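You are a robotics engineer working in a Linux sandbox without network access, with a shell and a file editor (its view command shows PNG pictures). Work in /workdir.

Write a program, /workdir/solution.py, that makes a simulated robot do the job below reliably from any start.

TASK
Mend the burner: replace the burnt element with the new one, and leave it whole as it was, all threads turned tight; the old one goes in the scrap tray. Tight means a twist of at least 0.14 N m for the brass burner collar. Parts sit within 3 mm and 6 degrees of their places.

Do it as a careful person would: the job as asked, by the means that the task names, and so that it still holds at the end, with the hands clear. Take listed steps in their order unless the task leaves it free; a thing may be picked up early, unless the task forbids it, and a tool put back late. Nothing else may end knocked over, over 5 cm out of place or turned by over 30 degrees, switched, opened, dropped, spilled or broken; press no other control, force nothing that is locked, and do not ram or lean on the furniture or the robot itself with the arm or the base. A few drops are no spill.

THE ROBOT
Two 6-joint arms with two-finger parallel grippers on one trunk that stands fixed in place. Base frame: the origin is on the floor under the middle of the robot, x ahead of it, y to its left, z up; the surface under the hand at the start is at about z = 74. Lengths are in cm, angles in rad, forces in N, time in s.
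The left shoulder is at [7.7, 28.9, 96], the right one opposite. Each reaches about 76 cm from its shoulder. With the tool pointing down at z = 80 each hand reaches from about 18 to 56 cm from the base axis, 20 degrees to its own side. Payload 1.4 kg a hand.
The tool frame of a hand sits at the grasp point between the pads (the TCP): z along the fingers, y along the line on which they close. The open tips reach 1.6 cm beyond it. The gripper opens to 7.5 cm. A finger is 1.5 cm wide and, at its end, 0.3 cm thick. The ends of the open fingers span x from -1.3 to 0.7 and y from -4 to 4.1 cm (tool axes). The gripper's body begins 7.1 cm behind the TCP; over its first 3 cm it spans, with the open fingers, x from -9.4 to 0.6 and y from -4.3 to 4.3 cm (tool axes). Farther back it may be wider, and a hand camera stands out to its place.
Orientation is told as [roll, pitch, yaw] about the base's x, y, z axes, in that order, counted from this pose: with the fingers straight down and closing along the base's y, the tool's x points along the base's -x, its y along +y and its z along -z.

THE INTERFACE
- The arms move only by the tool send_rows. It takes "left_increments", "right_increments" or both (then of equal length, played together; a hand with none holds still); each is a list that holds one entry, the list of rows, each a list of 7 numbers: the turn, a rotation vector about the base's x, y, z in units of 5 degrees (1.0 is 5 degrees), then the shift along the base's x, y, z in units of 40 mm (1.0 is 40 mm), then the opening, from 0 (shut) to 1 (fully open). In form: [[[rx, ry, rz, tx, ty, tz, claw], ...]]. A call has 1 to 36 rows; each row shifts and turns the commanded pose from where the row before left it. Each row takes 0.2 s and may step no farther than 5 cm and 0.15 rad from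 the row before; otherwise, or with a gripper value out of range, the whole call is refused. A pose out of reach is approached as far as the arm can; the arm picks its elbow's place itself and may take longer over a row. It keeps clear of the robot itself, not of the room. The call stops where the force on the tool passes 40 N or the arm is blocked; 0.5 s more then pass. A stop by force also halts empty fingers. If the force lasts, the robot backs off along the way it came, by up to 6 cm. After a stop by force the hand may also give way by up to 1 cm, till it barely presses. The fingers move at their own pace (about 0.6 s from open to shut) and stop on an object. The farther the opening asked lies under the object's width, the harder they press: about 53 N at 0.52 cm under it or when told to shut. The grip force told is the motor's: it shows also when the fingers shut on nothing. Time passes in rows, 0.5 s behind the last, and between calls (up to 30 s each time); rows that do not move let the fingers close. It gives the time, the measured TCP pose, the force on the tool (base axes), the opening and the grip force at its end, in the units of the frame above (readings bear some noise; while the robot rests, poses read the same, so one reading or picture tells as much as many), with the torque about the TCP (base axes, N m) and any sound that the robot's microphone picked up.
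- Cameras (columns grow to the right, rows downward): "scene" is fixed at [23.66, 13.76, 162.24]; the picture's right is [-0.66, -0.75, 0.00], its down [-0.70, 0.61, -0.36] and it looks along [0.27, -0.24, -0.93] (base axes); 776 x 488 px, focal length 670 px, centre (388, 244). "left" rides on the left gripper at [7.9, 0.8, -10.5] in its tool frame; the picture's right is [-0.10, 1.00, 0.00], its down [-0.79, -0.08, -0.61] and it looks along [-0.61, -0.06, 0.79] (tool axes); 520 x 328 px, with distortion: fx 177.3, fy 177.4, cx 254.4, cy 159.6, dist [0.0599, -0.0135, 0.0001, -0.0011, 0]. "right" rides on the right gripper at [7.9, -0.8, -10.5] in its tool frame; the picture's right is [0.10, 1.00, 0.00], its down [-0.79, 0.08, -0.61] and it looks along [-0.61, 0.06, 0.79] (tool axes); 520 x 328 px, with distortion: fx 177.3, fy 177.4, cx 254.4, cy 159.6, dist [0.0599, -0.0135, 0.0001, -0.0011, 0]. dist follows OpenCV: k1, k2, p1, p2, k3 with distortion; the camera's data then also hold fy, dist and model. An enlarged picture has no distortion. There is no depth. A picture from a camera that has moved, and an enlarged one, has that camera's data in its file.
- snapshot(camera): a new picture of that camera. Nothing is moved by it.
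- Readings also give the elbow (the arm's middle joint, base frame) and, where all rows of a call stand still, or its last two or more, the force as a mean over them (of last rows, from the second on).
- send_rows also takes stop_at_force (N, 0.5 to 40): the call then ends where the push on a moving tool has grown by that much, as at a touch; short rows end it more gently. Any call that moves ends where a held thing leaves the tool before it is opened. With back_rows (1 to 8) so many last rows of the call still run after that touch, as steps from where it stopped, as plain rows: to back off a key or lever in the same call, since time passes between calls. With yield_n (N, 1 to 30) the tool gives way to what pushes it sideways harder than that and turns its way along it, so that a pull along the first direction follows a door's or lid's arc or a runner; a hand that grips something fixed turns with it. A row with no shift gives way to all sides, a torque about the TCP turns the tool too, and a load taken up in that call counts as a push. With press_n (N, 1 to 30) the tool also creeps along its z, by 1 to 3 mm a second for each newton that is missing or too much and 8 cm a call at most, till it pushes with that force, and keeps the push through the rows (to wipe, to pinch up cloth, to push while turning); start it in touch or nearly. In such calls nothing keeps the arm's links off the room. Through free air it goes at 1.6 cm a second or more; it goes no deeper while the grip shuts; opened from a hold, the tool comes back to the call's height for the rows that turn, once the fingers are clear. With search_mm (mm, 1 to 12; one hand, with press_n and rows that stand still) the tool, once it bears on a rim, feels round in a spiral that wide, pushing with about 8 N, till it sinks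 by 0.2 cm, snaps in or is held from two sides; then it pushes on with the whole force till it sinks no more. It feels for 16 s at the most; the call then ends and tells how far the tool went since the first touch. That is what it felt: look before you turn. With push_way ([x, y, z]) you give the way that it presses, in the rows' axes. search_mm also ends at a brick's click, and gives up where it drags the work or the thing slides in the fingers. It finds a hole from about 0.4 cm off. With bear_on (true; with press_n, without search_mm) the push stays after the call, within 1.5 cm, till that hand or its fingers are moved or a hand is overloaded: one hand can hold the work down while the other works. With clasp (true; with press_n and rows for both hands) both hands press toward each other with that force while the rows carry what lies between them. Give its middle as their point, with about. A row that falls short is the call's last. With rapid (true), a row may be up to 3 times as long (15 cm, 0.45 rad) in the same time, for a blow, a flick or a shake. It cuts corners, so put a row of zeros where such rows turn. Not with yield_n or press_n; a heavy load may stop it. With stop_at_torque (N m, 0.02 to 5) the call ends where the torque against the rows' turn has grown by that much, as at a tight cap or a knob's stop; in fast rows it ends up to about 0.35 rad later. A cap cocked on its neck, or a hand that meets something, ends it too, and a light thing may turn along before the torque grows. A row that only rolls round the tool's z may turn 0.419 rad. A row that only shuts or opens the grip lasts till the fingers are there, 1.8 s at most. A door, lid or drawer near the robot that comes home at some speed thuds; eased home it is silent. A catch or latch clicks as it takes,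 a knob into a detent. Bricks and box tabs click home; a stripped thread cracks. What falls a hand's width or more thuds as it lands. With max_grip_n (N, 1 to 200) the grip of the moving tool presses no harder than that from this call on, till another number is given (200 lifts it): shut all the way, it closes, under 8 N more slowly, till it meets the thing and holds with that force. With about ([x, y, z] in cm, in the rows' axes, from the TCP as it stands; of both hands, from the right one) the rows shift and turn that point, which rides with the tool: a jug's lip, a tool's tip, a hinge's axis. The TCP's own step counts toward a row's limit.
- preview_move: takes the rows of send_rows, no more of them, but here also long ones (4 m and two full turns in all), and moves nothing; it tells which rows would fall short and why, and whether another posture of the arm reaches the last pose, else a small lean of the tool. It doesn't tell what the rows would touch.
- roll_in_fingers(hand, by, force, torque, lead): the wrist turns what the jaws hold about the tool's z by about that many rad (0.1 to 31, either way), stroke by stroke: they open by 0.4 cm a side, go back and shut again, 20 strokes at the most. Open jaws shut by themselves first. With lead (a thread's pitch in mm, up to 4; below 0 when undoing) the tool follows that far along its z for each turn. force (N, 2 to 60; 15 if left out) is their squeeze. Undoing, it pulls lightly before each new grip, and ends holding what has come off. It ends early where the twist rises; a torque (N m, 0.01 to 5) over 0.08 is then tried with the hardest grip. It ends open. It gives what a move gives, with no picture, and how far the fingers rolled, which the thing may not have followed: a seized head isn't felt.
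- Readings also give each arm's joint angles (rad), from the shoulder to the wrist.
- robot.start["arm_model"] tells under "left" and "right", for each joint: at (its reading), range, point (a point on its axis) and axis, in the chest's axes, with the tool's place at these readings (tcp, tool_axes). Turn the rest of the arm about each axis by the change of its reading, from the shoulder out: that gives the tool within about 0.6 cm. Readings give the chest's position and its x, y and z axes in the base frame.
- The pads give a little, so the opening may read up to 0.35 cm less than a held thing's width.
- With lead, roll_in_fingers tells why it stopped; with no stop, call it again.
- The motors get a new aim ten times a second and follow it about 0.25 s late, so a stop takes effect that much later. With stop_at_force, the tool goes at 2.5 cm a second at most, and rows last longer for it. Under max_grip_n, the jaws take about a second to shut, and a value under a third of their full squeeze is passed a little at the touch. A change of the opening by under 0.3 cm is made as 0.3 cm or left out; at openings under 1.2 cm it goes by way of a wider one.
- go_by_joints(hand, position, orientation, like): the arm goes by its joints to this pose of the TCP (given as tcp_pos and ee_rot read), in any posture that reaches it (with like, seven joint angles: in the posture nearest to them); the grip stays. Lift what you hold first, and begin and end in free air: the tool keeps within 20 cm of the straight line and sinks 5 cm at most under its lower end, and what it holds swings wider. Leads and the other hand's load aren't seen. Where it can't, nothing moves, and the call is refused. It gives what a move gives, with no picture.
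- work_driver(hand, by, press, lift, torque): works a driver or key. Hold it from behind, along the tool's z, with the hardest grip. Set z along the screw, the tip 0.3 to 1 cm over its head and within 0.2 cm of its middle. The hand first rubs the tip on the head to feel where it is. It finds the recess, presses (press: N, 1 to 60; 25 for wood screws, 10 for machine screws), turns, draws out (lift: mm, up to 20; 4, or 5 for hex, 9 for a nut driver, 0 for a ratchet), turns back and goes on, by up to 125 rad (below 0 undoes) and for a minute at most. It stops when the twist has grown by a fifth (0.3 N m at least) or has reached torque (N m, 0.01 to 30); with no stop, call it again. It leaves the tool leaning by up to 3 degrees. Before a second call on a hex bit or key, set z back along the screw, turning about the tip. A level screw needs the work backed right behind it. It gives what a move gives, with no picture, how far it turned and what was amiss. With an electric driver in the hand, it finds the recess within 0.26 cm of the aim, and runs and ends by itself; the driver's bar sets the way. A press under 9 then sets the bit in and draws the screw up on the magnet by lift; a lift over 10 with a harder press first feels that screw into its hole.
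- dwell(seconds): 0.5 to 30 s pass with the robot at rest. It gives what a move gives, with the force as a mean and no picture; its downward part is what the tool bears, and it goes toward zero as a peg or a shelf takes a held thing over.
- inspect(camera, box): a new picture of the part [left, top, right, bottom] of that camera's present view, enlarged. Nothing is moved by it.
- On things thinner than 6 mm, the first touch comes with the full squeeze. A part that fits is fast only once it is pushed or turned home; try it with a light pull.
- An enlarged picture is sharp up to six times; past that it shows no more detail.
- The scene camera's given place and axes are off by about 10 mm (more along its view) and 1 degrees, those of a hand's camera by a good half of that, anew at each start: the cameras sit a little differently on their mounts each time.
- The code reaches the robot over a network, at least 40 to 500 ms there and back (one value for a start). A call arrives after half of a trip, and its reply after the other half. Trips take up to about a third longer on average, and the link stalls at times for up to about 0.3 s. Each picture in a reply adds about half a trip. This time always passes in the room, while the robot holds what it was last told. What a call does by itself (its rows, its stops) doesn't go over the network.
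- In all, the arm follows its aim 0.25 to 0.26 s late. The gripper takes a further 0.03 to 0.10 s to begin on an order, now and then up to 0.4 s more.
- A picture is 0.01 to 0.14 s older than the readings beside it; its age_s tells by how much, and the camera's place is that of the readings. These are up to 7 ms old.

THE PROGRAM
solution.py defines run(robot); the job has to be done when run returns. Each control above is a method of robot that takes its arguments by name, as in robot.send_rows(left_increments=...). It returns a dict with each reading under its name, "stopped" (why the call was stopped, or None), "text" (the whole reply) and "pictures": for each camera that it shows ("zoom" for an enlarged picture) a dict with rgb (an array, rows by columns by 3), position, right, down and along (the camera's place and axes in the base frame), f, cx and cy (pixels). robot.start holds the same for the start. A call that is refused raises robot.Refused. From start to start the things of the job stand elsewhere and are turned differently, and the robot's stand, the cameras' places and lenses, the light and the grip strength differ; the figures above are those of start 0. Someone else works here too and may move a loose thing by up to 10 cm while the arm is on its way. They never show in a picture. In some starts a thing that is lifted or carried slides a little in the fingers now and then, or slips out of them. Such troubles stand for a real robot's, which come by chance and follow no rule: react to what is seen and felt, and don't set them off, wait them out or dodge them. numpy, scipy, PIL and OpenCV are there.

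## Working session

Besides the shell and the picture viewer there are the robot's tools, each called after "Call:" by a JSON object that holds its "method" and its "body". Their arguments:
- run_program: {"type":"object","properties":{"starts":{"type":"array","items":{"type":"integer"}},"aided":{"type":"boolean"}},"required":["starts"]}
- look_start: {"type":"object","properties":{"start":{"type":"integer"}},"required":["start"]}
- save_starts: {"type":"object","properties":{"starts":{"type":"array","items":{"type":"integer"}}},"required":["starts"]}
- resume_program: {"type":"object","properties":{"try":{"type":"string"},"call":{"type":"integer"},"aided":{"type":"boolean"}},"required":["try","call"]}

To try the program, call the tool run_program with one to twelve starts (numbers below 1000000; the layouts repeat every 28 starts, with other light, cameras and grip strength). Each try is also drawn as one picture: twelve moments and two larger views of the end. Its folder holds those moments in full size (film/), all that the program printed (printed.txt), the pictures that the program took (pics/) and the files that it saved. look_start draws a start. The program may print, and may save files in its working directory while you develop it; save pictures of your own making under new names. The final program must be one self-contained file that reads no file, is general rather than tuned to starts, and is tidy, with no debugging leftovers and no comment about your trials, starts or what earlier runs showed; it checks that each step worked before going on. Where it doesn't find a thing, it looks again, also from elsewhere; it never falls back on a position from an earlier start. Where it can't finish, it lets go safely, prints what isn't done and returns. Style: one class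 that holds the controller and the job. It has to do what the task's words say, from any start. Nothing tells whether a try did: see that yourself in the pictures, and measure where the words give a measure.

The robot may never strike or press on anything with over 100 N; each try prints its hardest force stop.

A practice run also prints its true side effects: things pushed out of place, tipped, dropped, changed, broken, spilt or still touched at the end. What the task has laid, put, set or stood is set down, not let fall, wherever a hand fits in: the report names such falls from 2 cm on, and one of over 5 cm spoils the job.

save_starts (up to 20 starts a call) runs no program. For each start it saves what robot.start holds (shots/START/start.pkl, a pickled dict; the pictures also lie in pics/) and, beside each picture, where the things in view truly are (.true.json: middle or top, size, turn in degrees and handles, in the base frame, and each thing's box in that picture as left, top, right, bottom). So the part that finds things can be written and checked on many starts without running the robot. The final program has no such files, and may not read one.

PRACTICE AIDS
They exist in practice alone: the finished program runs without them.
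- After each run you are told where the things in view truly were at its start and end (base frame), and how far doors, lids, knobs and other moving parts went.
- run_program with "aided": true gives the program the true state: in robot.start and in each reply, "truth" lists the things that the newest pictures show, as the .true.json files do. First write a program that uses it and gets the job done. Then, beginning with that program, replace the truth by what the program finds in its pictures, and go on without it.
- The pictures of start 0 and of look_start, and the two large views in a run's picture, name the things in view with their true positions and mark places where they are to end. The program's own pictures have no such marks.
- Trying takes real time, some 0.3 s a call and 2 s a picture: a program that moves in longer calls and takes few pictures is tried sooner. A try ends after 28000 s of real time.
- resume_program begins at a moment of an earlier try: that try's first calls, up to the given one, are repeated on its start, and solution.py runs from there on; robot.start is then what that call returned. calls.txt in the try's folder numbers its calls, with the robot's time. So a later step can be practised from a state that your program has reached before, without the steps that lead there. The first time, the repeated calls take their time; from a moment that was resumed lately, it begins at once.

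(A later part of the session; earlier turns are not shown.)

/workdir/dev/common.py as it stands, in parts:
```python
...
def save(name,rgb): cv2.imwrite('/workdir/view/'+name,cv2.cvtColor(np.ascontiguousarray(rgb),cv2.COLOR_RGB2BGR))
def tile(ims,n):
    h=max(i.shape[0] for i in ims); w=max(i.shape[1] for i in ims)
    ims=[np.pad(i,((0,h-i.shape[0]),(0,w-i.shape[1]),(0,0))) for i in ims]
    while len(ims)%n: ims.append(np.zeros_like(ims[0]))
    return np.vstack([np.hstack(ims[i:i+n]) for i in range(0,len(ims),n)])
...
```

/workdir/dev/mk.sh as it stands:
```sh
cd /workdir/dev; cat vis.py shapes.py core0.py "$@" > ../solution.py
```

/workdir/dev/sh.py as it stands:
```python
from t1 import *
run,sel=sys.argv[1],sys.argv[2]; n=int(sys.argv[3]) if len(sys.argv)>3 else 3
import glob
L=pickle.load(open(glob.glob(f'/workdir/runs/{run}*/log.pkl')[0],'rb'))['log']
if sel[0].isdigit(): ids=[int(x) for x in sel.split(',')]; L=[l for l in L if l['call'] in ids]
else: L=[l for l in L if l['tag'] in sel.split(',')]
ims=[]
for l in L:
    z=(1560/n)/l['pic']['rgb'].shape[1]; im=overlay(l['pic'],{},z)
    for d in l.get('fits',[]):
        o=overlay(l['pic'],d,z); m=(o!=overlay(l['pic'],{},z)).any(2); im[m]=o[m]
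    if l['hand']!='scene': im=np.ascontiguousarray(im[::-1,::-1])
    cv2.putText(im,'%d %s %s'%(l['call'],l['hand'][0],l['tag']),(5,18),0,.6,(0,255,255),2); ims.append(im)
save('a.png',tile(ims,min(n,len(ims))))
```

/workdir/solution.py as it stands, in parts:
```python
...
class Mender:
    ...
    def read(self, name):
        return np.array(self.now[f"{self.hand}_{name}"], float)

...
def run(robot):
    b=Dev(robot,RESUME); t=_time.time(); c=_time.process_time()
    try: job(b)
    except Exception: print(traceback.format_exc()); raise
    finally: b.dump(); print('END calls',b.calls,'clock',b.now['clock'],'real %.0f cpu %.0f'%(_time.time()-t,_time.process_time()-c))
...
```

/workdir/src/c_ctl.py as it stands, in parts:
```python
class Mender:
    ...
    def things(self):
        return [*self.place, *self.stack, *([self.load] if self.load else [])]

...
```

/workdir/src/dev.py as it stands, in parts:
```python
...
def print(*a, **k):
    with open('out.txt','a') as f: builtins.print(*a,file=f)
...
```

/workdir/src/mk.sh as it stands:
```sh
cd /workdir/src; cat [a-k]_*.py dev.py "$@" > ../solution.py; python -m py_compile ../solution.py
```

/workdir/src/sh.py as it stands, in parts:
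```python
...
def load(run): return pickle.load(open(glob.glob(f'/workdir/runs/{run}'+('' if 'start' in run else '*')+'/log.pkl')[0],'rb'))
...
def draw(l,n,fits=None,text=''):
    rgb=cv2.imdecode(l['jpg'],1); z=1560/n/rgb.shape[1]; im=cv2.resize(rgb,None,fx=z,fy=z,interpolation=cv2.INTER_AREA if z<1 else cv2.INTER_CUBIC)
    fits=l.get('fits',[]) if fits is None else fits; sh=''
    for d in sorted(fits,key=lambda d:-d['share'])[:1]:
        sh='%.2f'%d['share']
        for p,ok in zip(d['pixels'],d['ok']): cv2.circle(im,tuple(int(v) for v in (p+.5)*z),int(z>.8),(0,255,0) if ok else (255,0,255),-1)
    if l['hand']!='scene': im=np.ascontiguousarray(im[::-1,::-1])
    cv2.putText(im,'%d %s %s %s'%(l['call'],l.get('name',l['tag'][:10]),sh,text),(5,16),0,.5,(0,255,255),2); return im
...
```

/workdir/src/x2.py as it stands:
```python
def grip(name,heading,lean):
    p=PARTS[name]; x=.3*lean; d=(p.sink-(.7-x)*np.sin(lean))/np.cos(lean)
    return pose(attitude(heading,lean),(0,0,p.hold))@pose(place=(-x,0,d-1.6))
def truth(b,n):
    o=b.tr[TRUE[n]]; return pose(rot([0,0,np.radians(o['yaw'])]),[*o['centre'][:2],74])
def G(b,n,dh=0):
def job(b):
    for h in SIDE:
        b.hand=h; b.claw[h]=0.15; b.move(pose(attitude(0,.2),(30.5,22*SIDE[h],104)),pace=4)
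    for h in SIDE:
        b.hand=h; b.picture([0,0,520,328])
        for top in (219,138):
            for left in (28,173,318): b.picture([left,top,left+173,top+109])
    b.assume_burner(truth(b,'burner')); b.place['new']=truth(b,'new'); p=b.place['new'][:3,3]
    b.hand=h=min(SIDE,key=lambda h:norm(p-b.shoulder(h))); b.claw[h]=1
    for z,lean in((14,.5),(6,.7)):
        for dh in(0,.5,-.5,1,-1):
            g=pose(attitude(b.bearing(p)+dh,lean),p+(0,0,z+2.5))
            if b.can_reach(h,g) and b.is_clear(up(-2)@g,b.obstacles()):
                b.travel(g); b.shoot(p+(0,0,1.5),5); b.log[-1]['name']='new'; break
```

Call:
{"method": "run_program", "body": {"starts": [28,36,37,38,39,42,46,47,48,49], "aided": true}}

```text
start 28: the program crashed; ended at 0 s after 0 calls; force stops 0; side effects: none; picture: runs/016_start28/film.png
truly, at the start (base frame, cm): incense burner middle [49.1, -8.4, 77.1], turned -122.0 degrees; new element middle [40.7, -18.6, 75.2], turned 61.0 degrees; pierced copper dome middle [49.1, -8.4, 86.5], turned -122.0 degrees; brass burner collar middle [49.1, -8.4, 81.7], turned -122.0 degrees; scrap tray top [60.3, 7.6, 74.4], turned -135.0 degrees; spares block middle [28.8, -23.9, 74.8], turned -135.0 degrees; leaflet middle [68.6, -19.6, 87.3], turned -126.0 degrees; velvet roll middle [19.6, -53.1, 78.6], turned 45.0 degrees; scrap tray middle [60.3, 7.6, 75.1], turned -135.0 degrees
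truly, at the end (base frame, cm): incense burner middle [49.1, -8.4, 77.1], turned -122.0 degrees; new element middle [40.7, -18.6, 75.2], turned 61.0 degrees; pierced copper dome middle [49.1, -8.4, 86.5], turned -122.0 degrees; brass burner collar middle [49.1, -8.4, 81.7], turned -122.0 degrees; scrap tray top [60.3, 7.6, 74.4], turned -135.0 degrees; spares block middle [28.8, -23.9, 74.8], turned -135.0 degrees; leaflet middle [68.6, -19.6, 87.3], turned -126.0 degrees; velvet roll middle [19.6, -53.1, 78.6], turned 45.0 degrees; scrap tray middle [60.3, 7.6, 75.1], turned -135.0 degrees
Traceback (most recent call last):
  File "solution.py", line 821
    def job(b):
    ^^^
IndentationError: expected an indented block after function definition on line 820

start 36: the program crashed; ended at 0 s after 0 calls; force stops 0; side effects: none; picture: runs/016_start36/film.png
truly, at the start (base frame, cm): incense burner middle [47.6, -9.1, 77.1], turned -83.0 degrees; new element middle [65.1, -28.7, 75.2], turned -127.0 degrees; pierced copper dome middle [47.6, -9.1, 86.5], turned -83.0 degrees; brass burner collar middle [47.6, -9.1, 81.7], turned -83.0 degrees; scrap tray top [41.9, 10.8, 74.4], turned -45.0 degrees; scrap tray middle [41.9, 10.8, 75.1], turned -45.0 degrees; pink mailer right inner wall middle [19.8, 27.0, 74.1], turned to 0.0 degrees (shut 90.0, open 0.0); kohl pencil box middle [33.8, 30.3, 74.8], turned -48.0 degrees; pink mailer right wall top middle [17.4, 29.4, 74.1], turned to 0.0 degrees (shut 90.0, open 0.0); pink mailer right outer wall middle [14.9, 31.9, 74.1], turned to -0.0 degrees (shut 90.0, open 0.0); nose pin box middle [37.1, 37.1, 74.9], turned -41.0 degrees; pink mailer right back ear middle [20.3, 38.7,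 74.1], turned to 0.0 degrees (shut 90.0, open 0.0)
truly, at the end (base frame, cm): incense burner middle [47.6, -9.1, 77.1], turned -83.0 degrees; new element middle [65.1, -28.7, 75.2], turned -127.0 degrees; pierced copper dome middle [47.6, -9.1, 86.5], turned -83.0 degrees; brass burner collar middle [47.6, -9.1, 81.7], turned -83.0 degrees; scrap tray top [41.9, 10.8, 74.4], turned -45.0 degrees; scrap tray middle [41.9, 10.8, 75.1], turned -45.0 degrees; pink mailer right inner wall middle [19.8, 27.0, 74.1], turned to 0.0 degrees (shut 90.0, open 0.0); kohl pencil box middle [33.8, 30.3, 74.8], turned -48.0 degrees; pink mailer right wall top middle [17.4, 29.4, 74.1], turned to 0.0 degrees (shut 90.0, open 0.0); pink mailer right outer wall middle [14.9, 31.9, 74.1], turned to -0.0 degrees (shut 90.0, open 0.0); nose pin box middle [37.1, 37.1, 74.9], turned -41.0 degrees; pink mailer right back ear middle [20.3, 38.7, 74.1], turned to 0.0 degrees (shut 90.0, open 0.0)
truly, parts that move: pink mailer right inner wall turns from 90 (shut) to 0 (open) degrees: 0 at the start, 0 to 0 on the way, 0 at the end; pink mailer right wall top turns from 90 (shut) to 0 (open) degrees: 0 at the start, 0 to 0 on the way, 0 at the end; pink mailer right outer wall turns from 90 (shut) to 0 (open) degrees: -0 at the start, -0 to -0 on the way, -0 at the end; pink mailer right back ear turns from 90 (shut) to 0 (open) degrees: 0 at the start, 0 to 0 on the way, 0 at the end
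Traceback (most recent call last):
  File "solution.py", line 821
    def job(b):
    ^^^
IndentationError: expected an indented block after function definition on line 820

start 37: the program crashed; ended at 0 s after 0 calls; force stops 0; side effects: none; picture: runs/016_start37/film.png
truly, at the start (base frame, cm): incense burner middle [46.4, 6.3, 77.1], turned -167.0 degrees; new element middle [49.4, -7.7, 75.2], turned -139.0 degrees; pierced copper dome middle [46.4, 6.3, 86.5], turned -167.0 degrees; brass burner collar middle [46.4, 6.3, 81.7], turned -167.0 degrees; scrap tray top [60.4, -4.8, 74.4], turned -55.0 degrees; spares block middle [35.9, -16.8, 74.8], turned -135.0 degrees; gold stone bangle middle [14.3, -33.7, 74.8], turned 45.0 degrees; red stone bangle middle [8.2, -27.6, 74.6], turned 45.0 degrees; white stone bangle middle [20.5, -39.9, 74.6], turned 45.0 degrees; velvet roll middle [26.6, -46.0, 78.6], turned 45.0 degrees; scrap tray middle [60.4, -4.8, 75.1], turned -55.0 degrees; white stone bangle middle [8.1, -40.0, 74.6], turned 45.0 degrees; gold stone bangle middle [14.3, -46.1, 74.8], turned 45.0 degrees
truly, at the end (base frame, cm): incense burner middle [46.4, 6.3, 77.1], turned -167.0 degrees; new element middle [49.4, -7.7, 75.2], turned -139.0 degrees; pierced copper dome middle [46.4, 6.3, 86.5], turned -167.0 degrees; brass burner collar middle [46.4, 6.3, 81.7], turned -167.0 degrees; scrap tray top [60.4, -4.8, 74.4], turned -55.0 degrees; spares block middle [35.9, -16.8, 74.8], turned -135.0 degrees; gold stone bangle middle [14.3, -33.7, 74.8], turned 45.0 degrees; red stone bangle middle [8.2, -27.6, 74.6], turned 45.0 degrees; white stone bangle middle [20.5, -39.9, 74.6], turned 45.0 degrees;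 velvet roll middle [26.6, -46.0, 78.6], turned 45.0 degrees; scrap tray middle [60.4, -4.8, 75.1], turned -55.0 degrees; white stone bangle middle [8.1, -40.0, 74.6], turned 45.0 degrees; gold stone bangle middle [14.3, -46.1, 74.8], turned 45.0 degrees
Traceback (most recent call last):
  File "solution.py", line 821
    def job(b):
    ^^^
IndentationError: expected an indented block after function definition on line 820

start 38: the program crashed; ended at 0 s after 0 calls; force stops 0; side effects: none; picture: runs/016_start38/film.png
truly, at the start (base frame, cm): incense burner middle [49.5, -18.4, 77.1], turned -42.0 degrees; new element middle [52.3, -55.5, 75.2], turned -17.0 degrees; pierced copper dome middle [49.5, -18.4, 86.5], turned -42.0 degrees; brass burner collar middle [49.5, -18.4, 81.7], turned -42.0 degrees; scrap tray top [52.3, 3.0, 74.4], turned -90.0 degrees; scrap tray middle [52.3, 3.0, 75.1], turned -90.0 degrees; spares block middle [52.3, -41.5, 74.8], turned -90.0 degrees; leaflet middle [70.2, -24.4, 87.3], turned -88.0 degrees; pink mailer right inner wall middle [48.1, 30.1, 74.1], turned to 0.0 degrees (shut 90.0, open 0.0)
truly, at the end (base frame, cm): incense burner middle [49.5, -18.4, 77.1], turned -42.0 degrees; new element middle [52.3, -55.5, 75.2], turned -17.0 degrees; pierced copper dome middle [49.5, -18.4, 86.5], turned -42.0 degrees; brass burner collar middle [49.5, -18.4, 81.7], turned -42.0 degrees; scrap tray top [52.3, 3.0, 74.4], turned -90.0 degrees; scrap tray middle [52.3, 3.0, 75.1], turned -90.0 degrees; spares block middle [52.3, -41.5, 74.8], turned -90.0 degrees; leaflet middle [70.2, -24.4, 87.3], turned -88.0 degrees; pink mailer right inner wall middle [48.1, 30.1, 74.1], turned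 to 0.0 degrees (shut 90.0, open 0.0)
truly, parts that move: pink mailer right inner wall turns from 90 (shut) to 0 (open) degrees: 0 at the start, 0 to 0 on the way, 0 at the end
Traceback (most recent call last):
  File "solution.py", line 821
    def job(b):
    ^^^
IndentationError: expected an indented block after function definition on line 820

start 39: the program crashed; ended at 0 s after 0 calls; force stops 0; side effects: none; picture: runs/016_start39/film.png
truly, at the start (base frame, cm): incense burner middle [46.7, -17.2, 77.1], turned -125.0 degrees; new element middle [29.8, -17.1, 75.2], turned -134.0 degrees; pierced copper dome middle [46.7, -17.2, 86.5], turned -125.0 degrees; brass burner collar middle [46.7, -17.2, 81.7], turned -125.0 degrees; scrap tray top [37.3, 8.0, 74.4], turned -90.0 degrees; scrap tray middle [37.3, 8.0, 75.1], turned -90.0 degrees; spares block middle [37.3, -36.5, 74.8], turned -90.0 degrees; kohl pencil box middle [45.3, 27.5, 74.8], turned -93.0 degrees; pink mailer right inner wall middle [33.1, 35.1, 74.1], turned to 0.0 degrees (shut 90.0, open 0.0); leaflet middle [66.3, -14.2, 87.3], turned -90.0 degrees; pink mailer right wall top middle [33.1, 38.5, 74.1], turned to 0.0 degrees (shut 90.0, open 0.0); nose pin box middle [52.5, 30.0, 74.9], turned -86.0 degrees
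truly, at the end (base frame, cm): incense burner middle [46.7, -17.2, 77.1], turned -125.0 degrees; new element middle [29.8, -17.1, 75.2], turned -134.0 degrees; pierced copper dome middle [46.7, -17.2, 86.5], turned -125.0 degrees; brass burner collar middle [46.7, -17.2, 81.7], turned -125.0 degrees; scrap tray top [37.3, 8.0, 74.4], turned -90.0 degrees; scrap tray middle [37.3, 8.0, 75.1], turned -90.0 degrees; spares block middle [37.3, -36.5, 74.8], turned -90.0 degrees; kohl pencil box middle [45.3, 27.5, 74.8], turned -93.0 degrees; pink mailer right inner wall middle [33.1, 35.1, 74.1], turned to 0.0 degrees (shut 90.0, open 0.0); leaflet middle [66.3, -14.2, 87.3], turned -90.0 degrees; pink mailer right wall top middle [33.1, 38.5, 74.1], turned to 0.0 degrees (shut 90.0, open 0.0); nose pin box middle [52.5, 30.0, 74.9], turned -86.0 degrees
truly, parts that move: pink mailer right inner wall turns from 90 (shut) to 0 (open) degrees: 0 at the start, 0 to 0 on the way, 0 at the end; pink mailer right wall top turns from 90 (shut) to 0 (open) degrees: 0 at the start, 0 to 0 on the way, 0 at the end
Traceback (most recent call last):
  File "solution.py", line 821
    def job(b):
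    ^^^
IndentationError: expected an indented block after function definition on line 820

start 42: the program crashed; ended at 0 s after 0 calls; force stops 0; side effects: none; picture: runs/016_start42/film.png
truly, at the start (base frame, cm): incense burner middle [46.6, -6.4, 77.1], turned -115.0 degrees; new element middle [35.6, -14.4, 75.2], turned 114.0 degrees; pierced copper dome middle [46.6, -6.4, 86.5], turned -115.0 degrees; brass burner collar middle [46.6, -6.4, 81.7], turned -115.0 degrees; scrap tray top [60.3, 7.6, 74.4], turned -135.0 degrees; spares block middle [28.8, -23.9, 74.8], turned -135.0 degrees; leaflet middle [59.4, -24.7, 87.3], turned -130.0 degrees; scrap tray middle [60.3, 7.6, 75.1], turned -135.0 degrees; velvet roll middle [19.6, -53.1, 78.6], turned 45.0 degrees
truly, at the end (base frame, cm): incense burner middle [46.6, -6.4, 77.1], turned -115.0 degrees; new element middle [35.6, -14.4, 75.2], turned 114.0 degrees; pierced copper dome middle [46.6, -6.4, 86.5], turned -115.0 degrees; brass burner collar middle [46.6, -6.4, 81.7], turned -115.0 degrees; scrap tray top [60.3, 7.6, 74.4], turned -135.0 degrees; spares block middle [28.8, -23.9, 74.8], turned -135.0 degrees; leaflet middle [59.4, -24.7, 87.3], turned -130.0 degrees; scrap tray middle [60.3, 7.6, 75.1], turned -135.0 degrees; velvet roll middle [19.6, -53.1, 78.6], turned 45.0 degrees
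Traceback (most recent call last):
  File "solution.py", line 821
    def job(b):
    ^^^
IndentationError: expected an indented block after function definition on line 820

start 46: the program crashed; ended at 0 s after 0 calls; force stops 0; side effects: none; picture: runs/016_start46/film.png
truly, at the start (base frame, cm): incense burner middle [49.8, 7.8, 77.1], turned -84.0 degrees; new element middle [33.3, 4.6, 75.2], turned -74.0 degrees; pierced copper dome middle [49.8, 7.8, 86.5], turned -84.0 degrees; brass burner collar middle [49.8, 7.8, 81.7], turned -84.0 degrees; scrap tray top [47.3, 23.0, 74.4], turned -90.0 degrees; scrap tray middle [47.3, 23.0, 75.1], turned -90.0 degrees; spares block middle [47.3, -21.5, 74.8], turned -90.0 degrees; pink mailer right inner wall middle [43.1, 50.1, 74.1], turned to 0.0 degrees (shut 90.0, open 0.0); kohl pencil box middle [55.3, 42.5, 74.8], turned -93.0 degrees; pink mailer right wall top middle [43.1, 53.5, 74.1], turned to 0.0 degrees (shut 90.0, open 0.0); pink mailer right front ear middle [34.4, 58.0, 74.1], turned to -0.0 degrees (shut 90.0, open 0.0)
truly, at the end (base frame, cm): incense burner middle [49.8, 7.8, 77.1], turned -84.0 degrees; new element middle [33.3, 4.6, 75.2], turned -74.0 degrees; pierced copper dome middle [49.8, 7.8, 86.5], turned -84.0 degrees; brass burner collar middle [49.8, 7.8, 81.7], turned -84.0 degrees; scrap tray top [47.3, 23.0, 74.4], turned -90.0 degrees; scrap tray middle [47.3, 23.0, 75.1], turned -90.0 degrees; spares block middle [47.3, -21.5, 74.8], turned -90.0 degrees; pink mailer right inner wall middle [43.1, 50.1, 74.1], turned to 0.0 degrees (shut 90.0, open 0.0); kohl pencil box middle [55.3, 42.5, 74.8], turned -93.0 degrees; pink mailer right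 wall top middle [43.1, 53.5, 74.1], turned to 0.0 degrees (shut 90.0, open 0.0); pink mailer right front ear middle [34.4, 58.0, 74.1], turned to -0.0 degrees (shut 90.0, open 0.0)
truly, parts that move: pink mailer right inner wall turns from 90 (shut) to 0 (open) degrees: 0 at the start, 0 to 0 on the way, 0 at the end; pink mailer right wall top turns from 90 (shut) to 0 (open) degrees: 0 at the start, 0 to 0 on the way, 0 at the end; pink mailer right front ear turns from 90 (shut) to 0 (open) degrees: -0 at the start, -0 to -0 on the way, -0 at the end
Traceback (most recent call last):
  File "solution.py", line 821
    def job(b):
    ^^^
IndentationError: expected an indented block after function definition on line 820

start 47: the program crashed; ended at 0 s after 0 calls; force stops 0; side effects: none; picture: runs/016_start47/film.png
truly, at the start (base frame, cm): incense burner middle [41.7, -20.4, 77.1], turned -109.0 degrees; new element middle [29.0, -46.5, 75.2], turned 115.0 degrees; pierced copper dome middle [41.7, -20.4, 86.5], turned -109.0 degrees; brass burner collar middle [41.7, -20.4, 81.7], turned -109.0 degrees; scrap tray top [37.3, 8.0, 74.4], turned -90.0 degrees; spares block middle [37.3, -36.5, 74.8], turned -90.0 degrees; scrap tray middle [37.3, 8.0, 75.1], turned -90.0 degrees; leaflet middle [62.3, -18.5, 87.3], turned -85.0 degrees; kohl pencil box middle [45.3, 27.5, 74.8], turned -93.0 degrees; red stone bangle middle [25.3, -63.7, 74.6], turned 90.0 degrees; gold stone bangle middle [34.0, -63.7, 74.8], turned 90.0 degrees; pink mailer right inner wall middle [33.1, 35.1, 74.1], turned to 0.0 degrees (shut 90.0, open 0.0)
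truly, at the end (base frame, cm): incense burner middle [41.7, -20.4, 77.1], turned -109.0 degrees; new element middle [29.0, -46.5, 75.2], turned 115.0 degrees; pierced copper dome middle [41.7, -20.4, 86.5], turned -109.0 degrees; brass burner collar middle [41.7, -20.4, 81.7], turned -109.0 degrees; scrap tray top [37.3, 8.0, 74.4], turned -90.0 degrees; spares block middle [37.3, -36.5, 74.8], turned -90.0 degrees; scrap tray middle [37.3, 8.0, 75.1], turned -90.0 degrees; leaflet middle [62.3, -18.5, 87.3], turned -85.0 degrees; kohl pencil box middle [45.3, 27.5, 74.8], turned -93.0 degrees; red stone bangle middle [25.3, -63.7, 74.6], turned 90.0 degrees; gold stone bangle middle [34.0, -63.7, 74.8], turned 90.0 degrees; pink mailer right inner wall middle [33.1, 35.1, 74.1], turned to 0.0 degrees (shut 90.0, open 0.0)
truly, parts that move: pink mailer right inner wall turns from 90 (shut) to 0 (open) degrees: 0 at the start, 0 to 0 on the way, 0 at the end
Traceback (most recent call last):
  File "solution.py", line 821
    def job(b):
    ^^^
IndentationError: expected an indented block after function definition on line 820

start 48: the program crashed; ended at 0 s after 0 calls; force stops 0; side effects: none; picture: runs/016_start48/film.png
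truly, at the start (base frame, cm): incense burner middle [37.1, 10.4, 77.1], turned -66.0 degrees; new element middle [57.1, 17.9, 75.2], turned 33.0 degrees; pierced copper dome middle [37.1, 10.4, 86.5], turned -66.0 degrees; brass burner collar middle [37.1, 10.4, 81.7], turned -66.0 degrees; scrap tray top [44.3, 27.9, 74.4], turned -176.0 degrees; scrap tray middle [44.3, 27.9, 75.1], turned -176.0 degrees; kohl pencil box middle [16.1, 55.0, 74.8], turned -48.0 degrees; leaflet middle [61.6, 43.2, 87.3], turned -47.0 degrees; nose pin box middle [19.4, 61.9, 74.9], turned -41.0 degrees; spares block middle [55.7, 4.1, 74.8], turned -45.0 degrees
truly, at the end (base frame, cm): incense burner middle [37.1, 10.4, 77.1], turned -66.0 degrees; new element middle [57.1, 17.9, 75.2], turned 33.0 degrees; pierced copper dome middle [37.1, 10.4, 86.5], turned -66.0 degrees; brass burner collar middle [37.1, 10.4, 81.7], turned -66.0 degrees; scrap tray top [44.3, 27.9, 74.4], turned -176.0 degrees; scrap tray middle [44.3, 27.9, 75.1], turned -176.0 degrees; kohl pencil box middle [16.1, 55.0, 74.8], turned -48.0 degrees; leaflet middle [61.6, 43.2, 87.3], turned -47.0 degrees; nose pin box middle [19.4, 61.9, 74.9], turned -41.0 degrees; spares block middle [55.7, 4.1, 74.8], turned -45.0 degrees
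Traceback (most recent call last):
  File "solution.py", line 821
    def job(b):
    ^^^
IndentationError: expected an indented block after function definition on line 820

start 49: the program crashed; ended at 0 s after 0 calls; force stops 0; side effects: none; picture: runs/016_start49/film.png
truly, at the start (base frame, cm): incense burner middle [45.4, -8.3, 77.1], turned -10.0 degrees; new element middle [60.2, -4.2, 75.2], turned 75.0 degrees; pierced copper dome middle [45.4, -8.3, 86.5], turned -10.0 degrees; brass burner collar middle [45.4, -8.3, 81.7], turned -10.0 degrees; scrap tray top [34.9, 10.8, 74.4], turned -45.0 degrees; scrap tray middle [34.9, 10.8, 75.1], turned -45.0 degrees; kohl pencil box middle [26.7, 30.3, 74.8], turned -48.0 degrees; pink mailer right inner wall middle [12.7, 27.0, 74.1], turned to 0.0 degrees (shut 90.0, open 0.0); nose pin box middle [30.1, 37.1, 74.9], turned -41.0 degrees; spares block middle [66.3, -20.6, 74.8], turned -45.0 degrees
truly, at the end (base frame, cm): incense burner middle [45.4, -8.3, 77.1], turned -10.0 degrees; new element middle [60.2, -4.2, 75.2], turned 75.0 degrees; pierced copper dome middle [45.4, -8.3, 86.5], turned -10.0 degrees; brass burner collar middle [45.4, -8.3, 81.7], turned -10.0 degrees; scrap tray top [34.9, 10.8, 74.4], turned -45.0 degrees; scrap tray middle [34.9, 10.8, 75.1], turned -45.0 degrees; kohl pencil box middle [26.7, 30.3, 74.8], turned -48.0 degrees; pink mailer right inner wall middle [12.7, 27.0, 74.1], turned to 0.0 degrees (shut 90.0, open 0.0); nose pin box middle [30.1, 37.1, 74.9], turned -41.0 degrees; spares block middle [66.3, -20.6, 74.8], turned -45.0 degrees
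truly, parts that move: pink mailer right inner wall turns from 90 (shut) to 0 (open) degrees: 0 at the start, 0 to 0 on the way, 0 at the end
Traceback (most recent call last):
  File "solution.py", line 821
    def job(b):
    ^^^
IndentationError: expected an indented block after function definition on line 820
```

```bash
cd /workdir/runs; tail -qn 1 016*/out.txt
```

```text
tail: cannot open '016*/out.txt' for reading: No such file or directory
```

```bash
cd /workdir/src; rm -rf ../runs/016_*; sed -i '6d' x2.py; sh mk.sh x2.py && cat > smoke.py <<'EOF'
import sys,os; sys.path.append('/workdir/dev'); import common
exec(open('/workdir/solution.py').read()); os.chdir('/tmp'); open('out.txt','w')
class R:
    start=dict(common.start(8),truth=list(common.truth(8).values()))
    def send_rows(s,**k): return dict(s.start,stopped=None,text='clock')
    def inspect(s,camera,box): return dict(pictures={'zoom':s.start['pictures'][camera]})
run(R()); os.system('tail -3 out.txt')
EOF
python smoke.py
```

```text
Traceback (most recent call last):
  File "/workdir/src/smoke.py", line 7, in <module>
    run(R()); os.system('tail -3 out.txt')
    ~~~^^^^^
  File "<string>", line 812, in run
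  File "<string>", line 824, in job
  File "<string>", line 795, in picture
  File "<string>", line 624, in where
KeyError: 'burner'
```

```bash
cd /workdir/src; sed -i 's/return \[\*self.place, \*self.stack, \*(\[self.load\] if self.load else \[\])\]/return [*self.place, *(self.stack if "burner" in self.place else []), *([self.load] if self.load else [])]/' c_ctl.py; sh mk.sh x2.py && python smoke.py
```

```text
END calls 19 clock 0.0 real 0 cpu 0
```

Call:
{"method": "run_program", "body": {"starts": [28,36,37,38,47,48,49,51], "aided": true}}

```text
start 28: the program ran to its end; ended at 13 s after 20 calls; force stops 0; side effects: none; picture: runs/017_start28/film.png
truly, at the start (base frame, cm): incense burner middle [49.1, -8.4, 77.1], turned -122.0 degrees; new element middle [40.7, -18.6, 75.2], turned 61.0 degrees; pierced copper dome middle [49.1, -8.4, 86.5], turned -122.0 degrees; brass burner collar middle [49.1, -8.4, 81.7], turned -122.0 degrees; scrap tray top [60.3, 7.6, 74.4], turned -135.0 degrees; spares block middle [28.8, -23.9, 74.8], turned -135.0 degrees; leaflet middle [68.6, -19.6, 87.3], turned -126.0 degrees; velvet roll middle [19.6, -53.1, 78.6], turned 45.0 degrees; scrap tray middle [60.3, 7.6, 75.1], turned -135.0 degrees
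truly, at the end (base frame, cm): incense burner middle [49.1, -8.4, 77.1], turned -122.0 degrees; new element middle [40.7, -18.6, 75.2], turned 61.0 degrees; pierced copper dome middle [49.1, -8.4, 86.5], turned -122.0 degrees; brass burner collar middle [49.1, -8.4, 81.7], turned -122.0 degrees; scrap tray top [60.3, 7.6, 74.4], turned -135.0 degrees; spares block middle [28.8, -23.9, 74.8], turned -135.0 degrees; leaflet middle [68.6, -19.6, 87.3], turned -126.0 degrees; scrap tray middle [60.3, 7.6, 75.1], turned -135.0 degrees; glass bangle pack middle [53.0, -58.7, 80.5], turned 145.0 degrees

start 36: the program ran to its end; ended at 15 s after 18 calls; force stops 0; side effects: none; picture: runs/017_start36/film.png
truly, at the start (base frame, cm): incense burner middle [47.6, -9.1, 77.1], turned -83.0 degrees; new element middle [65.1, -28.7, 75.2], turned -127.0 degrees; pierced copper dome middle [47.6, -9.1, 86.5], turned -83.0 degrees; brass burner collar middle [47.6, -9.1, 81.7], turned -83.0 degrees; scrap tray top [41.9, 10.8, 74.4], turned -45.0 degrees; scrap tray middle [41.9, 10.8, 75.1], turned -45.0 degrees; pink mailer right inner wall middle [19.8, 27.0, 74.1], turned to 0.0 degrees (shut 90.0, open 0.0); kohl pencil box middle [33.8, 30.3, 74.8], turned -48.0 degrees; pink mailer right wall top middle [17.4, 29.4, 74.1], turned to 0.0 degrees (shut 90.0, open 0.0); pink mailer right outer wall middle [14.9, 31.9, 74.1], turned to -0.0 degrees (shut 90.0, open 0.0); nose pin box middle [37.1, 37.1, 74.9], turned -41.0 degrees; pink mailer right back ear middle [20.3, 38.7, 74.1], turned to 0.0 degrees (shut 90.0, open 0.0)
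truly, at the end (base frame, cm): incense burner middle [47.6, -9.1, 77.1], turned -83.0 degrees; new element middle [65.1, -28.7, 75.2], turned -127.0 degrees; brass burner collar middle [47.6, -9.1, 81.7], turned -83.0 degrees; scrap tray top [41.9, 10.8, 74.4], turned -45.0 degrees; spares block middle [73.4, -20.6, 74.8], turned -45.0 degrees; red stone bangle middle [84.1, -48.4, 74.6], turned 135.0 degrees; leaflet middle [79.3, -1.6, 87.3], turned -53.0 degrees; gold stone bangle middle [90.3, -42.2, 74.8], turned 135.0 degrees; kohl pencil box middle [33.8, 30.3, 74.8], turned -48.0 degrees; pink mailer right inner wall middle [19.8, 27.0, 74.1], turned to 0.0 degrees (shut 90.0, open 0.0); pink mailer right wall top middle [17.4, 29.4, 74.1], turned to 0.0 degrees (shut 90.0, open 0.0); nose pin box middle [37.1, 37.1, 74.9], turned -41.0 degrees; scrap tray middle [41.9, 10.8, 75.1], turned -45.0 degrees; white stone bangle middle [96.4, -36.1, 74.6], turned 135.0 degrees; pink mailer right outer wall middle [14.9, 31.9, 74.1], turned to -0.0 degrees (shut 90.0, open 0.0); pink mailer right back ear middle [20.3, 38.7, 74.1], turned to 0.0 degrees (shut 90.0, open 0.0)
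truly, parts that move: pink mailer right inner wall turns from 90 (shut) to 0 (open) degrees: 0 at the start, 0 to 0 on the way, 0 at the end; pink mailer right wall top turns from 90 (shut) to 0 (open) degrees: 0 at the start, 0 to 0 on the way, 0 at the end; pink mailer right outer wall turns from 90 (shut) to 0 (open) degrees: -0 at the start, -0 to -0 on the way, -0 at the end; pink mailer right back ear turns from 90 (shut) to 0 (open) degrees: 0 at the start, 0 to 0 on the way, 0 at the end; pink mailer right lid wing turns from 90 (shut) to 0 (open) degrees: 0 at the start, 0 to 0 on the way, 0 at the end; pink mailer lid turns from 90 (shut) to 0 (open) degrees: -0 at the start, -0 to -0 on the way, -0 at the end

start 37: the program ran to its end; ended at 14 s after 20 calls; force stops 0; side effects: none; picture: runs/017_start37/film.png
truly, at the start (base frame, cm): incense burner middle [46.4, 6.3, 77.1], turned -167.0 degrees; new element middle [49.4, -7.7, 75.2], turned -139.0 degrees; pierced copper dome middle [46.4, 6.3, 86.5], turned -167.0 degrees; brass burner collar middle [46.4, 6.3, 81.7], turned -167.0 degrees; scrap tray top [60.4, -4.8, 74.4], turned -55.0 degrees; spares block middle [35.9, -16.8, 74.8], turned -135.0 degrees; gold stone bangle middle [14.3, -33.7, 74.8], turned 45.0 degrees; red stone bangle middle [8.2, -27.6, 74.6], turned 45.0 degrees; white stone bangle middle [20.5, -39.9, 74.6], turned 45.0 degrees; velvet roll middle [26.6, -46.0, 78.6], turned 45.0 degrees; scrap tray middle [60.4, -4.8, 75.1], turned -55.0 degrees; white stone bangle middle [8.1, -40.0, 74.6], turned 45.0 degrees; gold stone bangle middle [14.3, -46.1, 74.8], turned 45.0 degrees
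truly, at the end (base frame, cm): incense burner middle [46.4, 6.3, 77.1], turned -167.0 degrees; new element middle [51.3, -16.5, 75.8], turned 153.0 degrees; pierced copper dome middle [46.4, 6.3, 86.5], turned -167.0 degrees; brass burner collar middle [46.4, 6.3, 81.7], turned -167.0 degrees; scrap tray top [60.4, -4.8, 74.4], turned -55.0 degrees; scrap tray middle [60.4, -4.8, 75.1], turned -55.0 degrees; spares block middle [35.9, -16.8, 74.8], turned -135.0 degrees; leaflet middle [73.3, -24.9, 87.3], turned -140.0 degrees; white stone bangle middle [20.5, -39.9, 74.6], turned 45.0 degrees; gold stone bangle middle [14.3, -33.7, 74.8], turned 45.0 degrees; velvet roll middle [26.6, -46.0, 78.6], turned 45.0 degrees; glass bangle pack middle [60.1, -51.6, 80.5], turned 145.0 degrees

start 38: the program ran to its end; ended at 23 s after 21 calls; force stops 0; side effects: none; picture: runs/017_start38/film.png
truly, at the start (base frame, cm): incense burner middle [49.5, -18.4, 77.1], turned -42.0 degrees; new element middle [52.3, -55.5, 75.2], turned -17.0 degrees; pierced copper dome middle [49.5, -18.4, 86.5], turned -42.0 degrees; brass burner collar middle [49.5, -18.4, 81.7], turned -42.0 degrees; scrap tray top [52.3, 3.0, 74.4], turned -90.0 degrees; scrap tray middle [52.3, 3.0, 75.1], turned -90.0 degrees; spares block middle [52.3, -41.5, 74.8], turned -90.0 degrees; leaflet middle [70.2, -24.4, 87.3], turned -88.0 degrees; pink mailer right inner wall middle [48.1, 30.1, 74.1], turned to 0.0 degrees (shut 90.0, open 0.0)
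truly, at the end (base frame, cm): incense burner middle [49.5, -18.4, 77.1], turned -42.0 degrees; new element middle [52.3, -55.5, 75.2], turned -17.0 degrees; pierced copper dome middle [49.5, -18.4, 86.5], turned -42.0 degrees; brass burner collar middle [49.5, -18.4, 81.7], turned -42.0 degrees; scrap tray top [52.3, 3.0, 74.4], turned -90.0 degrees; spares block middle [52.3, -41.5, 74.8], turned -90.0 degrees; gold stone bangle middle [49.0, -68.7, 74.8], turned 90.0 degrees; white stone bangle middle [57.7, -68.7, 74.6], turned 90.0 degrees; red stone bangle middle [40.3, -68.7, 74.6], turned 90.0 degrees; velvet roll middle [66.4, -68.7, 78.6], turned 90.0 degrees; white stone bangle middle [49.0, -77.5, 74.6], turned 90.0 degrees; gold stone bangle middle [57.7, -77.5, 74.8], turned 90.0 degrees; red stone bangle middle [40.3, -77.5, 74.6], turned 90.0 degrees; brass knob middle [66.4, -77.5, 75.3], turned 90.0 degrees; leaflet middle [70.2, -24.4, 87.3], turned -88.0 degrees; pink mailer right front ear middle [39.4, 38.0, 74.1], turned to -0.0 degrees (shut 90.0, open 0.0)
truly, parts that move: pink mailer right inner wall turns from 90 (shut) to 0 (open) degrees: 0 at the start, 0 to 0 on the way, 0 at the end; pink mailer right front ear turns from 90 (shut) to 0 (open) degrees: -0 at the start, -0 to -0 on the way, -0 at the end; pink mailer right wall top turns from 90 (shut) to 0 (open) degrees: 0 at the start, 0 to 0 on the way, 0 at the end; pink mailer right outer wall turns from 90 (shut) to 0 (open) degrees: -0 at the start, -0 to -0 on the way, -0 at the end; pink mailer front wall turns from 90 (shut) to 0 (open) degrees: 0 at the start, 0 to 0 on the way, 0 at the end; pink mailer right back ear turns from 90 (shut) to 0 (open) degrees: 0 at the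 start, 0 to 0 on the way, 0 at the end

start 47: the program ran to its end; ended at 13 s after 20 calls; force stops 0; side effects: none; picture: runs/017_start47/film.png
truly, at the start (base frame, cm): incense burner middle [41.7, -20.4, 77.1], turned -109.0 degrees; new element middle [29.0, -46.5, 75.2], turned 115.0 degrees; pierced copper dome middle [41.7, -20.4, 86.5], turned -109.0 degrees; brass burner collar middle [41.7, -20.4, 81.7], turned -109.0 degrees; scrap tray top [37.3, 8.0, 74.4], turned -90.0 degrees; spares block middle [37.3, -36.5, 74.8], turned -90.0 degrees; scrap tray middle [37.3, 8.0, 75.1], turned -90.0 degrees; leaflet middle [62.3, -18.5, 87.3], turned -85.0 degrees; kohl pencil box middle [45.3, 27.5, 74.8], turned -93.0 degrees; red stone bangle middle [25.3, -63.7, 74.6], turned 90.0 degrees; gold stone bangle middle [34.0, -63.7, 74.8], turned 90.0 degrees; pink mailer right inner wall middle [33.1, 35.1, 74.1], turned to 0.0 degrees (shut 90.0, open 0.0)
truly, at the end (base frame, cm): incense burner middle [41.7, -20.4, 77.1], turned -109.0 degrees; new element middle [29.0, -46.5, 75.2], turned 115.0 degrees; pierced copper dome middle [41.7, -20.4, 86.5], turned -109.0 degrees; brass burner collar middle [41.7, -20.4, 81.7], turned -109.0 degrees; scrap tray top [37.3, 8.0, 74.4], turned -90.0 degrees; spares block middle [37.3, -36.5, 74.8], turned -90.0 degrees; red stone bangle middle [25.3, -63.7, 74.6], turned 90.0 degrees; gold stone bangle middle [34.0, -63.7, 74.8], turned 90.0 degrees; white stone bangle middle [42.7, -63.7, 74.6], turned 90.0 degrees; red stone bangle middle [25.3, -72.5, 74.6], turned 90.0 degrees; white stone bangle middle [34.0, -72.5, 74.6], turned 90.0 degrees; velvet roll middle [51.4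, -63.7, 78.6], turned 90.0 degrees; gold stone bangle middle [42.7, -72.5, 74.8], turned 90.0 degrees; pink mailer right inner wall middle [33.1, 35.1, 74.1], turned to 0.0 degrees (shut 90.0, open 0.0); scrap tray middle [37.3, 8.0, 75.1], turned -90.0 degrees; kohl pencil box middle [45.3, 27.5, 74.8], turned -93.0 degrees
truly, parts that move: pink mailer right inner wall turns from 90 (shut) to 0 (open) degrees: 0 at the start, 0 to 0 on the way, 0 at the end; pink mailer right wall top turns from 90 (shut) to 0 (open) degrees: 0 at the start, 0 to 0 on the way, 0 at the end; pink mailer right outer wall turns from 90 (shut) to 0 (open) degrees: -0 at the start, -0 to -0 on the way, -0 at the end; pink mailer right front ear turns from 90 (shut) to 0 (open) degrees: -0 at the start, -0 to -0 on the way, -0 at the end; pink mailer right back ear turns from 90 (shut) to 0 (open) degrees: 0 at the start, 0 to 0 on the way, 0 at the end; pink mailer right lid wing turns from 90 (shut) to 0 (open) degrees: 0 at the start, 0 to 0 on the way, 0 at the end

start 48: the program ran to its end; ended at 21 s after 20 calls; force stops 0; side effects: none; picture: runs/017_start48/film.png
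truly, at the start (base frame, cm): incense burner middle [37.1, 10.4, 77.1], turned -66.0 degrees; new element middle [57.1, 17.9, 75.2], turned 33.0 degrees; pierced copper dome middle [37.1, 10.4, 86.5], turned -66.0 degrees; brass burner collar middle [37.1, 10.4, 81.7], turned -66.0 degrees; scrap tray top [44.3, 27.9, 74.4], turned -176.0 degrees; scrap tray middle [44.3, 27.9, 75.1], turned -176.0 degrees; kohl pencil box middle [16.1, 55.0, 74.8], turned -48.0 degrees; leaflet middle [61.6, 43.2, 87.3], turned -47.0 degrees; nose pin box middle [19.4, 61.9, 74.9], turned -41.0 degrees; spares block middle [55.7, 4.1, 74.8], turned -45.0 degrees
truly, at the end (base frame, cm): incense burner middle [37.1, 10.4, 77.1], turned -66.0 degrees; new element middle [57.1, 17.9, 75.2], turned 33.0 degrees; pierced copper dome middle [37.1, 10.4, 86.5], turned -66.0 degrees; brass burner collar middle [37.1, 10.4, 81.7], turned -66.0 degrees; scrap tray top [44.3, 27.9, 74.4], turned -176.0 degrees; spares block middle [55.7, 4.1, 74.8], turned -45.0 degrees; scrap tray middle [44.3, 27.9, 75.1], turned -176.0 degrees; leaflet middle [61.6, 43.2, 87.3], turned -47.0 degrees; glass bangle pack middle [90.5, 28.3, 80.5], turned -125.0 degrees; velvet roll middle [84.9, -5.2, 78.6], turned 135.0 degrees; white stone bangle middle [78.8, -11.3, 74.6], turned 135.0 degrees; gold stone bangle middle [72.6, -17.5, 74.8], turned 135.0 degrees; glass bangle pack middle [98.3, 24.7, 78.2], turned -175.0 degrees; red stone bangle middle [66.5, -23.6, 74.6], turned 135.0 degrees

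start 49: the program ran to its end; ended at 14 s after 19 calls; force stops 0; side effects: none; picture: runs/017_start49/film.png
truly, at the start (base frame, cm): incense burner middle [45.4, -8.3, 77.1], turned -10.0 degrees; new element middle [60.2, -4.2, 75.2], turned 75.0 degrees; pierced copper dome middle [45.4, -8.3, 86.5], turned -10.0 degrees; brass burner collar middle [45.4, -8.3, 81.7], turned -10.0 degrees; scrap tray top [34.9, 10.8, 74.4], turned -45.0 degrees; scrap tray middle [34.9, 10.8, 75.1], turned -45.0 degrees; kohl pencil box middle [26.7, 30.3, 74.8], turned -48.0 degrees; pink mailer right inner wall middle [12.7, 27.0, 74.1], turned to 0.0 degrees (shut 90.0, open 0.0); nose pin box middle [30.1, 37.1, 74.9], turned -41.0 degrees; spares block middle [66.3, -20.6, 74.8], turned -45.0 degrees
truly, at the end (base frame, cm): incense burner middle [45.4, -8.3, 77.1], turned -10.0 degrees; new element middle [60.2, -4.2, 75.2], turned 75.0 degrees; pierced copper dome middle [45.4, -8.3, 86.5], turned -10.0 degrees; brass burner collar middle [45.4, -8.3, 81.7], turned -10.0 degrees; scrap tray top [34.9, 10.8, 74.4], turned -45.0 degrees; leaflet middle [76.0, 2.8, 87.3], turned -51.0 degrees; spares block middle [66.3, -20.6, 74.8], turned -45.0 degrees; scrap tray middle [34.9, 10.8, 75.1], turned -45.0 degrees; kohl pencil box middle [26.7, 30.3, 74.8], turned -48.0 degrees; nose pin box middle [30.1, 37.1, 74.9], turned -41.0 degrees; pink mailer right inner wall middle [12.7, 27.0, 74.1], turned to 0.0 degrees (shut 90.0, open 0.0); pink mailer right back ear middle [13.3, 38.7, 74.1], turned to 0.0 degrees (shut 90.0, open 0.0); pink mailer right lid wing middle [18.8, 45.6, 74.1], turned to 0.0 degrees (shut 90.0, open 0.0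); glass bangle pack middle [101.1, 3.5, 80.5], turned -125.0 degrees
truly, parts that move: pink mailer right inner wall turns from 90 (shut) to 0 (open) degrees: 0 at the start, 0 to 0 on the way, 0 at the end; pink mailer right lid wing turns from 90 (shut) to 0 (open) degrees: 0 at the start, 0 to 0 on the way, 0 at the end; pink mailer right back ear turns from 90 (shut) to 0 (open) degrees: 0 at the start, 0 to 0 on the way, 0 at the end

start 51: the program ran to its end; ended at 12 s after 20 calls; force stops 0; side effects: none; picture: runs/017_start51/film.png
truly, at the start (base frame, cm): incense burner middle [39.2, -15.5, 77.1], turned -31.0 degrees; new element middle [37.1, -27.5, 75.2], turned 69.0 degrees; pierced copper dome middle [39.2, -15.5, 86.5], turned -31.0 degrees; brass burner collar middle [39.2, -15.5, 81.7], turned -31.0 degrees; scrap tray top [42.3, 8.0, 74.4], turned -90.0 degrees; scrap tray middle [42.3, 8.0, 75.1], turned -90.0 degrees; spares block middle [42.3, -36.5, 74.8], turned -90.0 degrees; leaflet middle [63.4, -13.8, 87.3], turned -104.0 degrees; kohl pencil box middle [50.3, 27.5, 74.8], turned -93.0 degrees; pink mailer right inner wall middle [38.1, 35.1, 74.1], turned to 0.0 degrees (shut 90.0, open 0.0); pink mailer right wall top middle [38.1, 38.5, 74.1], turned to 0.0 degrees (shut 90.0, open 0.0)
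truly, at the end (base frame, cm): incense burner middle [39.2, -15.5, 77.1], turned -31.0 degrees; new element middle [37.1, -27.5, 75.2], turned 69.0 degrees; pierced copper dome middle [39.2, -15.5, 86.5], turned -31.0 degrees; brass burner collar middle [39.2, -15.5, 81.7], turned -31.0 degrees; scrap tray top [42.3, 8.0, 74.4], turned -90.0 degrees; spares block middle [42.3, -36.5, 74.8], turned -90.0 degrees; leaflet middle [63.4, -13.8, 87.3], turned -104.0 degrees; pink mailer right inner wall middle [38.1, 35.1, 74.1], turned to 0.0 degrees (shut 90.0, open 0.0); scrap tray middle [42.3, 8.0, 75.1], turned -90.0 degrees; pink mailer right wall top middle [38.1, 38.5, 74.1], turned to 0.0 degrees (shut 90.0, open 0.0); kohl pencil box middle [50.3, 27.5, 74.8], turned -93.0 degrees; pink mailer right front ear middle [29.4, 43.0, 74.1], turned to -0.0 degrees (shut 90.0, open 0.0); pink mailer right outer wall middle [38.1, 42.0, 74.1], turned to -0.0 degrees (shut 90.0, open 0.0); white stone bangle middle [47.7, -63.7, 74.6], turned 90.0 degrees; pink mailer right back ear middle [46.8, 43.0, 74.1], turned to 0.0 degrees (shut 90.0, open 0.0); nose pin box middle [57.5, 30.0, 74.9], turned -86.0 degrees
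truly, parts that move: pink mailer right inner wall turns from 90 (shut) to 0 (open) degrees: 0 at the start, 0 to 0 on the way, 0 at the end; pink mailer right wall top turns from 90 (shut) to 0 (open) degrees: 0 at the start, 0 to 0 on the way, 0 at the end; pink mailer right front ear turns from 90 (shut) to 0 (open) degrees: -0 at the start, -0 to -0 on the way, -0 at the end; pink mailer right outer wall turns from 90 (shut) to 0 (open) degrees: -0 at the start, -0 to -0 on the way, -0 at the end; pink mailer right back ear turns from 90 (shut) to 0 (open) degrees: 0 at the start, 0 to 0 on the way, 0 at the end; pink mailer front wall turns from 90 (shut) to 0 (open) degrees: 0 at the start, 0 to 0 on the way, 0 at the end
```

```bash
cd /workdir/runs; ls | tail -8; tail -qn 1 01[67]*/out.txt
```

```text
017_start28
017_start36
017_start37
017_start38
017_start47
017_start48
017_start49
017_start51
END calls 20 clock 12.5 real 16 cpu 1
END calls 18 clock 14.6 real 19 cpu 1
END calls 20 clock 13.4 real 18 cpu 1
END calls 21 clock 22.4 real 23 cpu 1
END calls 20 clock 12.6 real 17 cpu 1
END calls 20 clock 19.9 real 24 cpu 1
END calls 19 clock 13.4 real 17 cpu 1
END calls 20 clock 12.1 real 16 cpu 1
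```

```bash
cd /workdir/src; python - <<'EOF'
from sh import *
ims=[]
for s in (28,36,37,38,47,48,49,51):
    for l in load(f'017_start{s}')['log']:
        if l.get('name')=='new':
            ims.append(draw(l,5,text=str(s)))
            if s==37: print(l['truth'].get('new element'))
L=load('017_start37')['log']; ims+=[draw(L[7],5),draw(L[13],5)]
save('a.png',tile(ims,5))
EOF
cat ../runs/017_start37/calls.txt | tail -5
```

```text
{'name': 'new element', 'centre': [49.4, -7.7, 75.2], 'size': [3.6, 3.6, 2.4], 'yaw': -139.0, 'tilt': 0, 'foot_top_z': [74.0, 76.4]}
{'name': 'new element', 'centre': [51.3, -16.5, 75.8], 'size': [3.6, 3.6, 2.4], 'yaw': 153.0, 'tilt': 90, 'foot_top_z': [73.6, 78.0]}
16 6.8 s inspect
17 11.2 s send_rows
18 11.4 s inspect
19 13.4 s send_rows
20 13.6 s inspect
```

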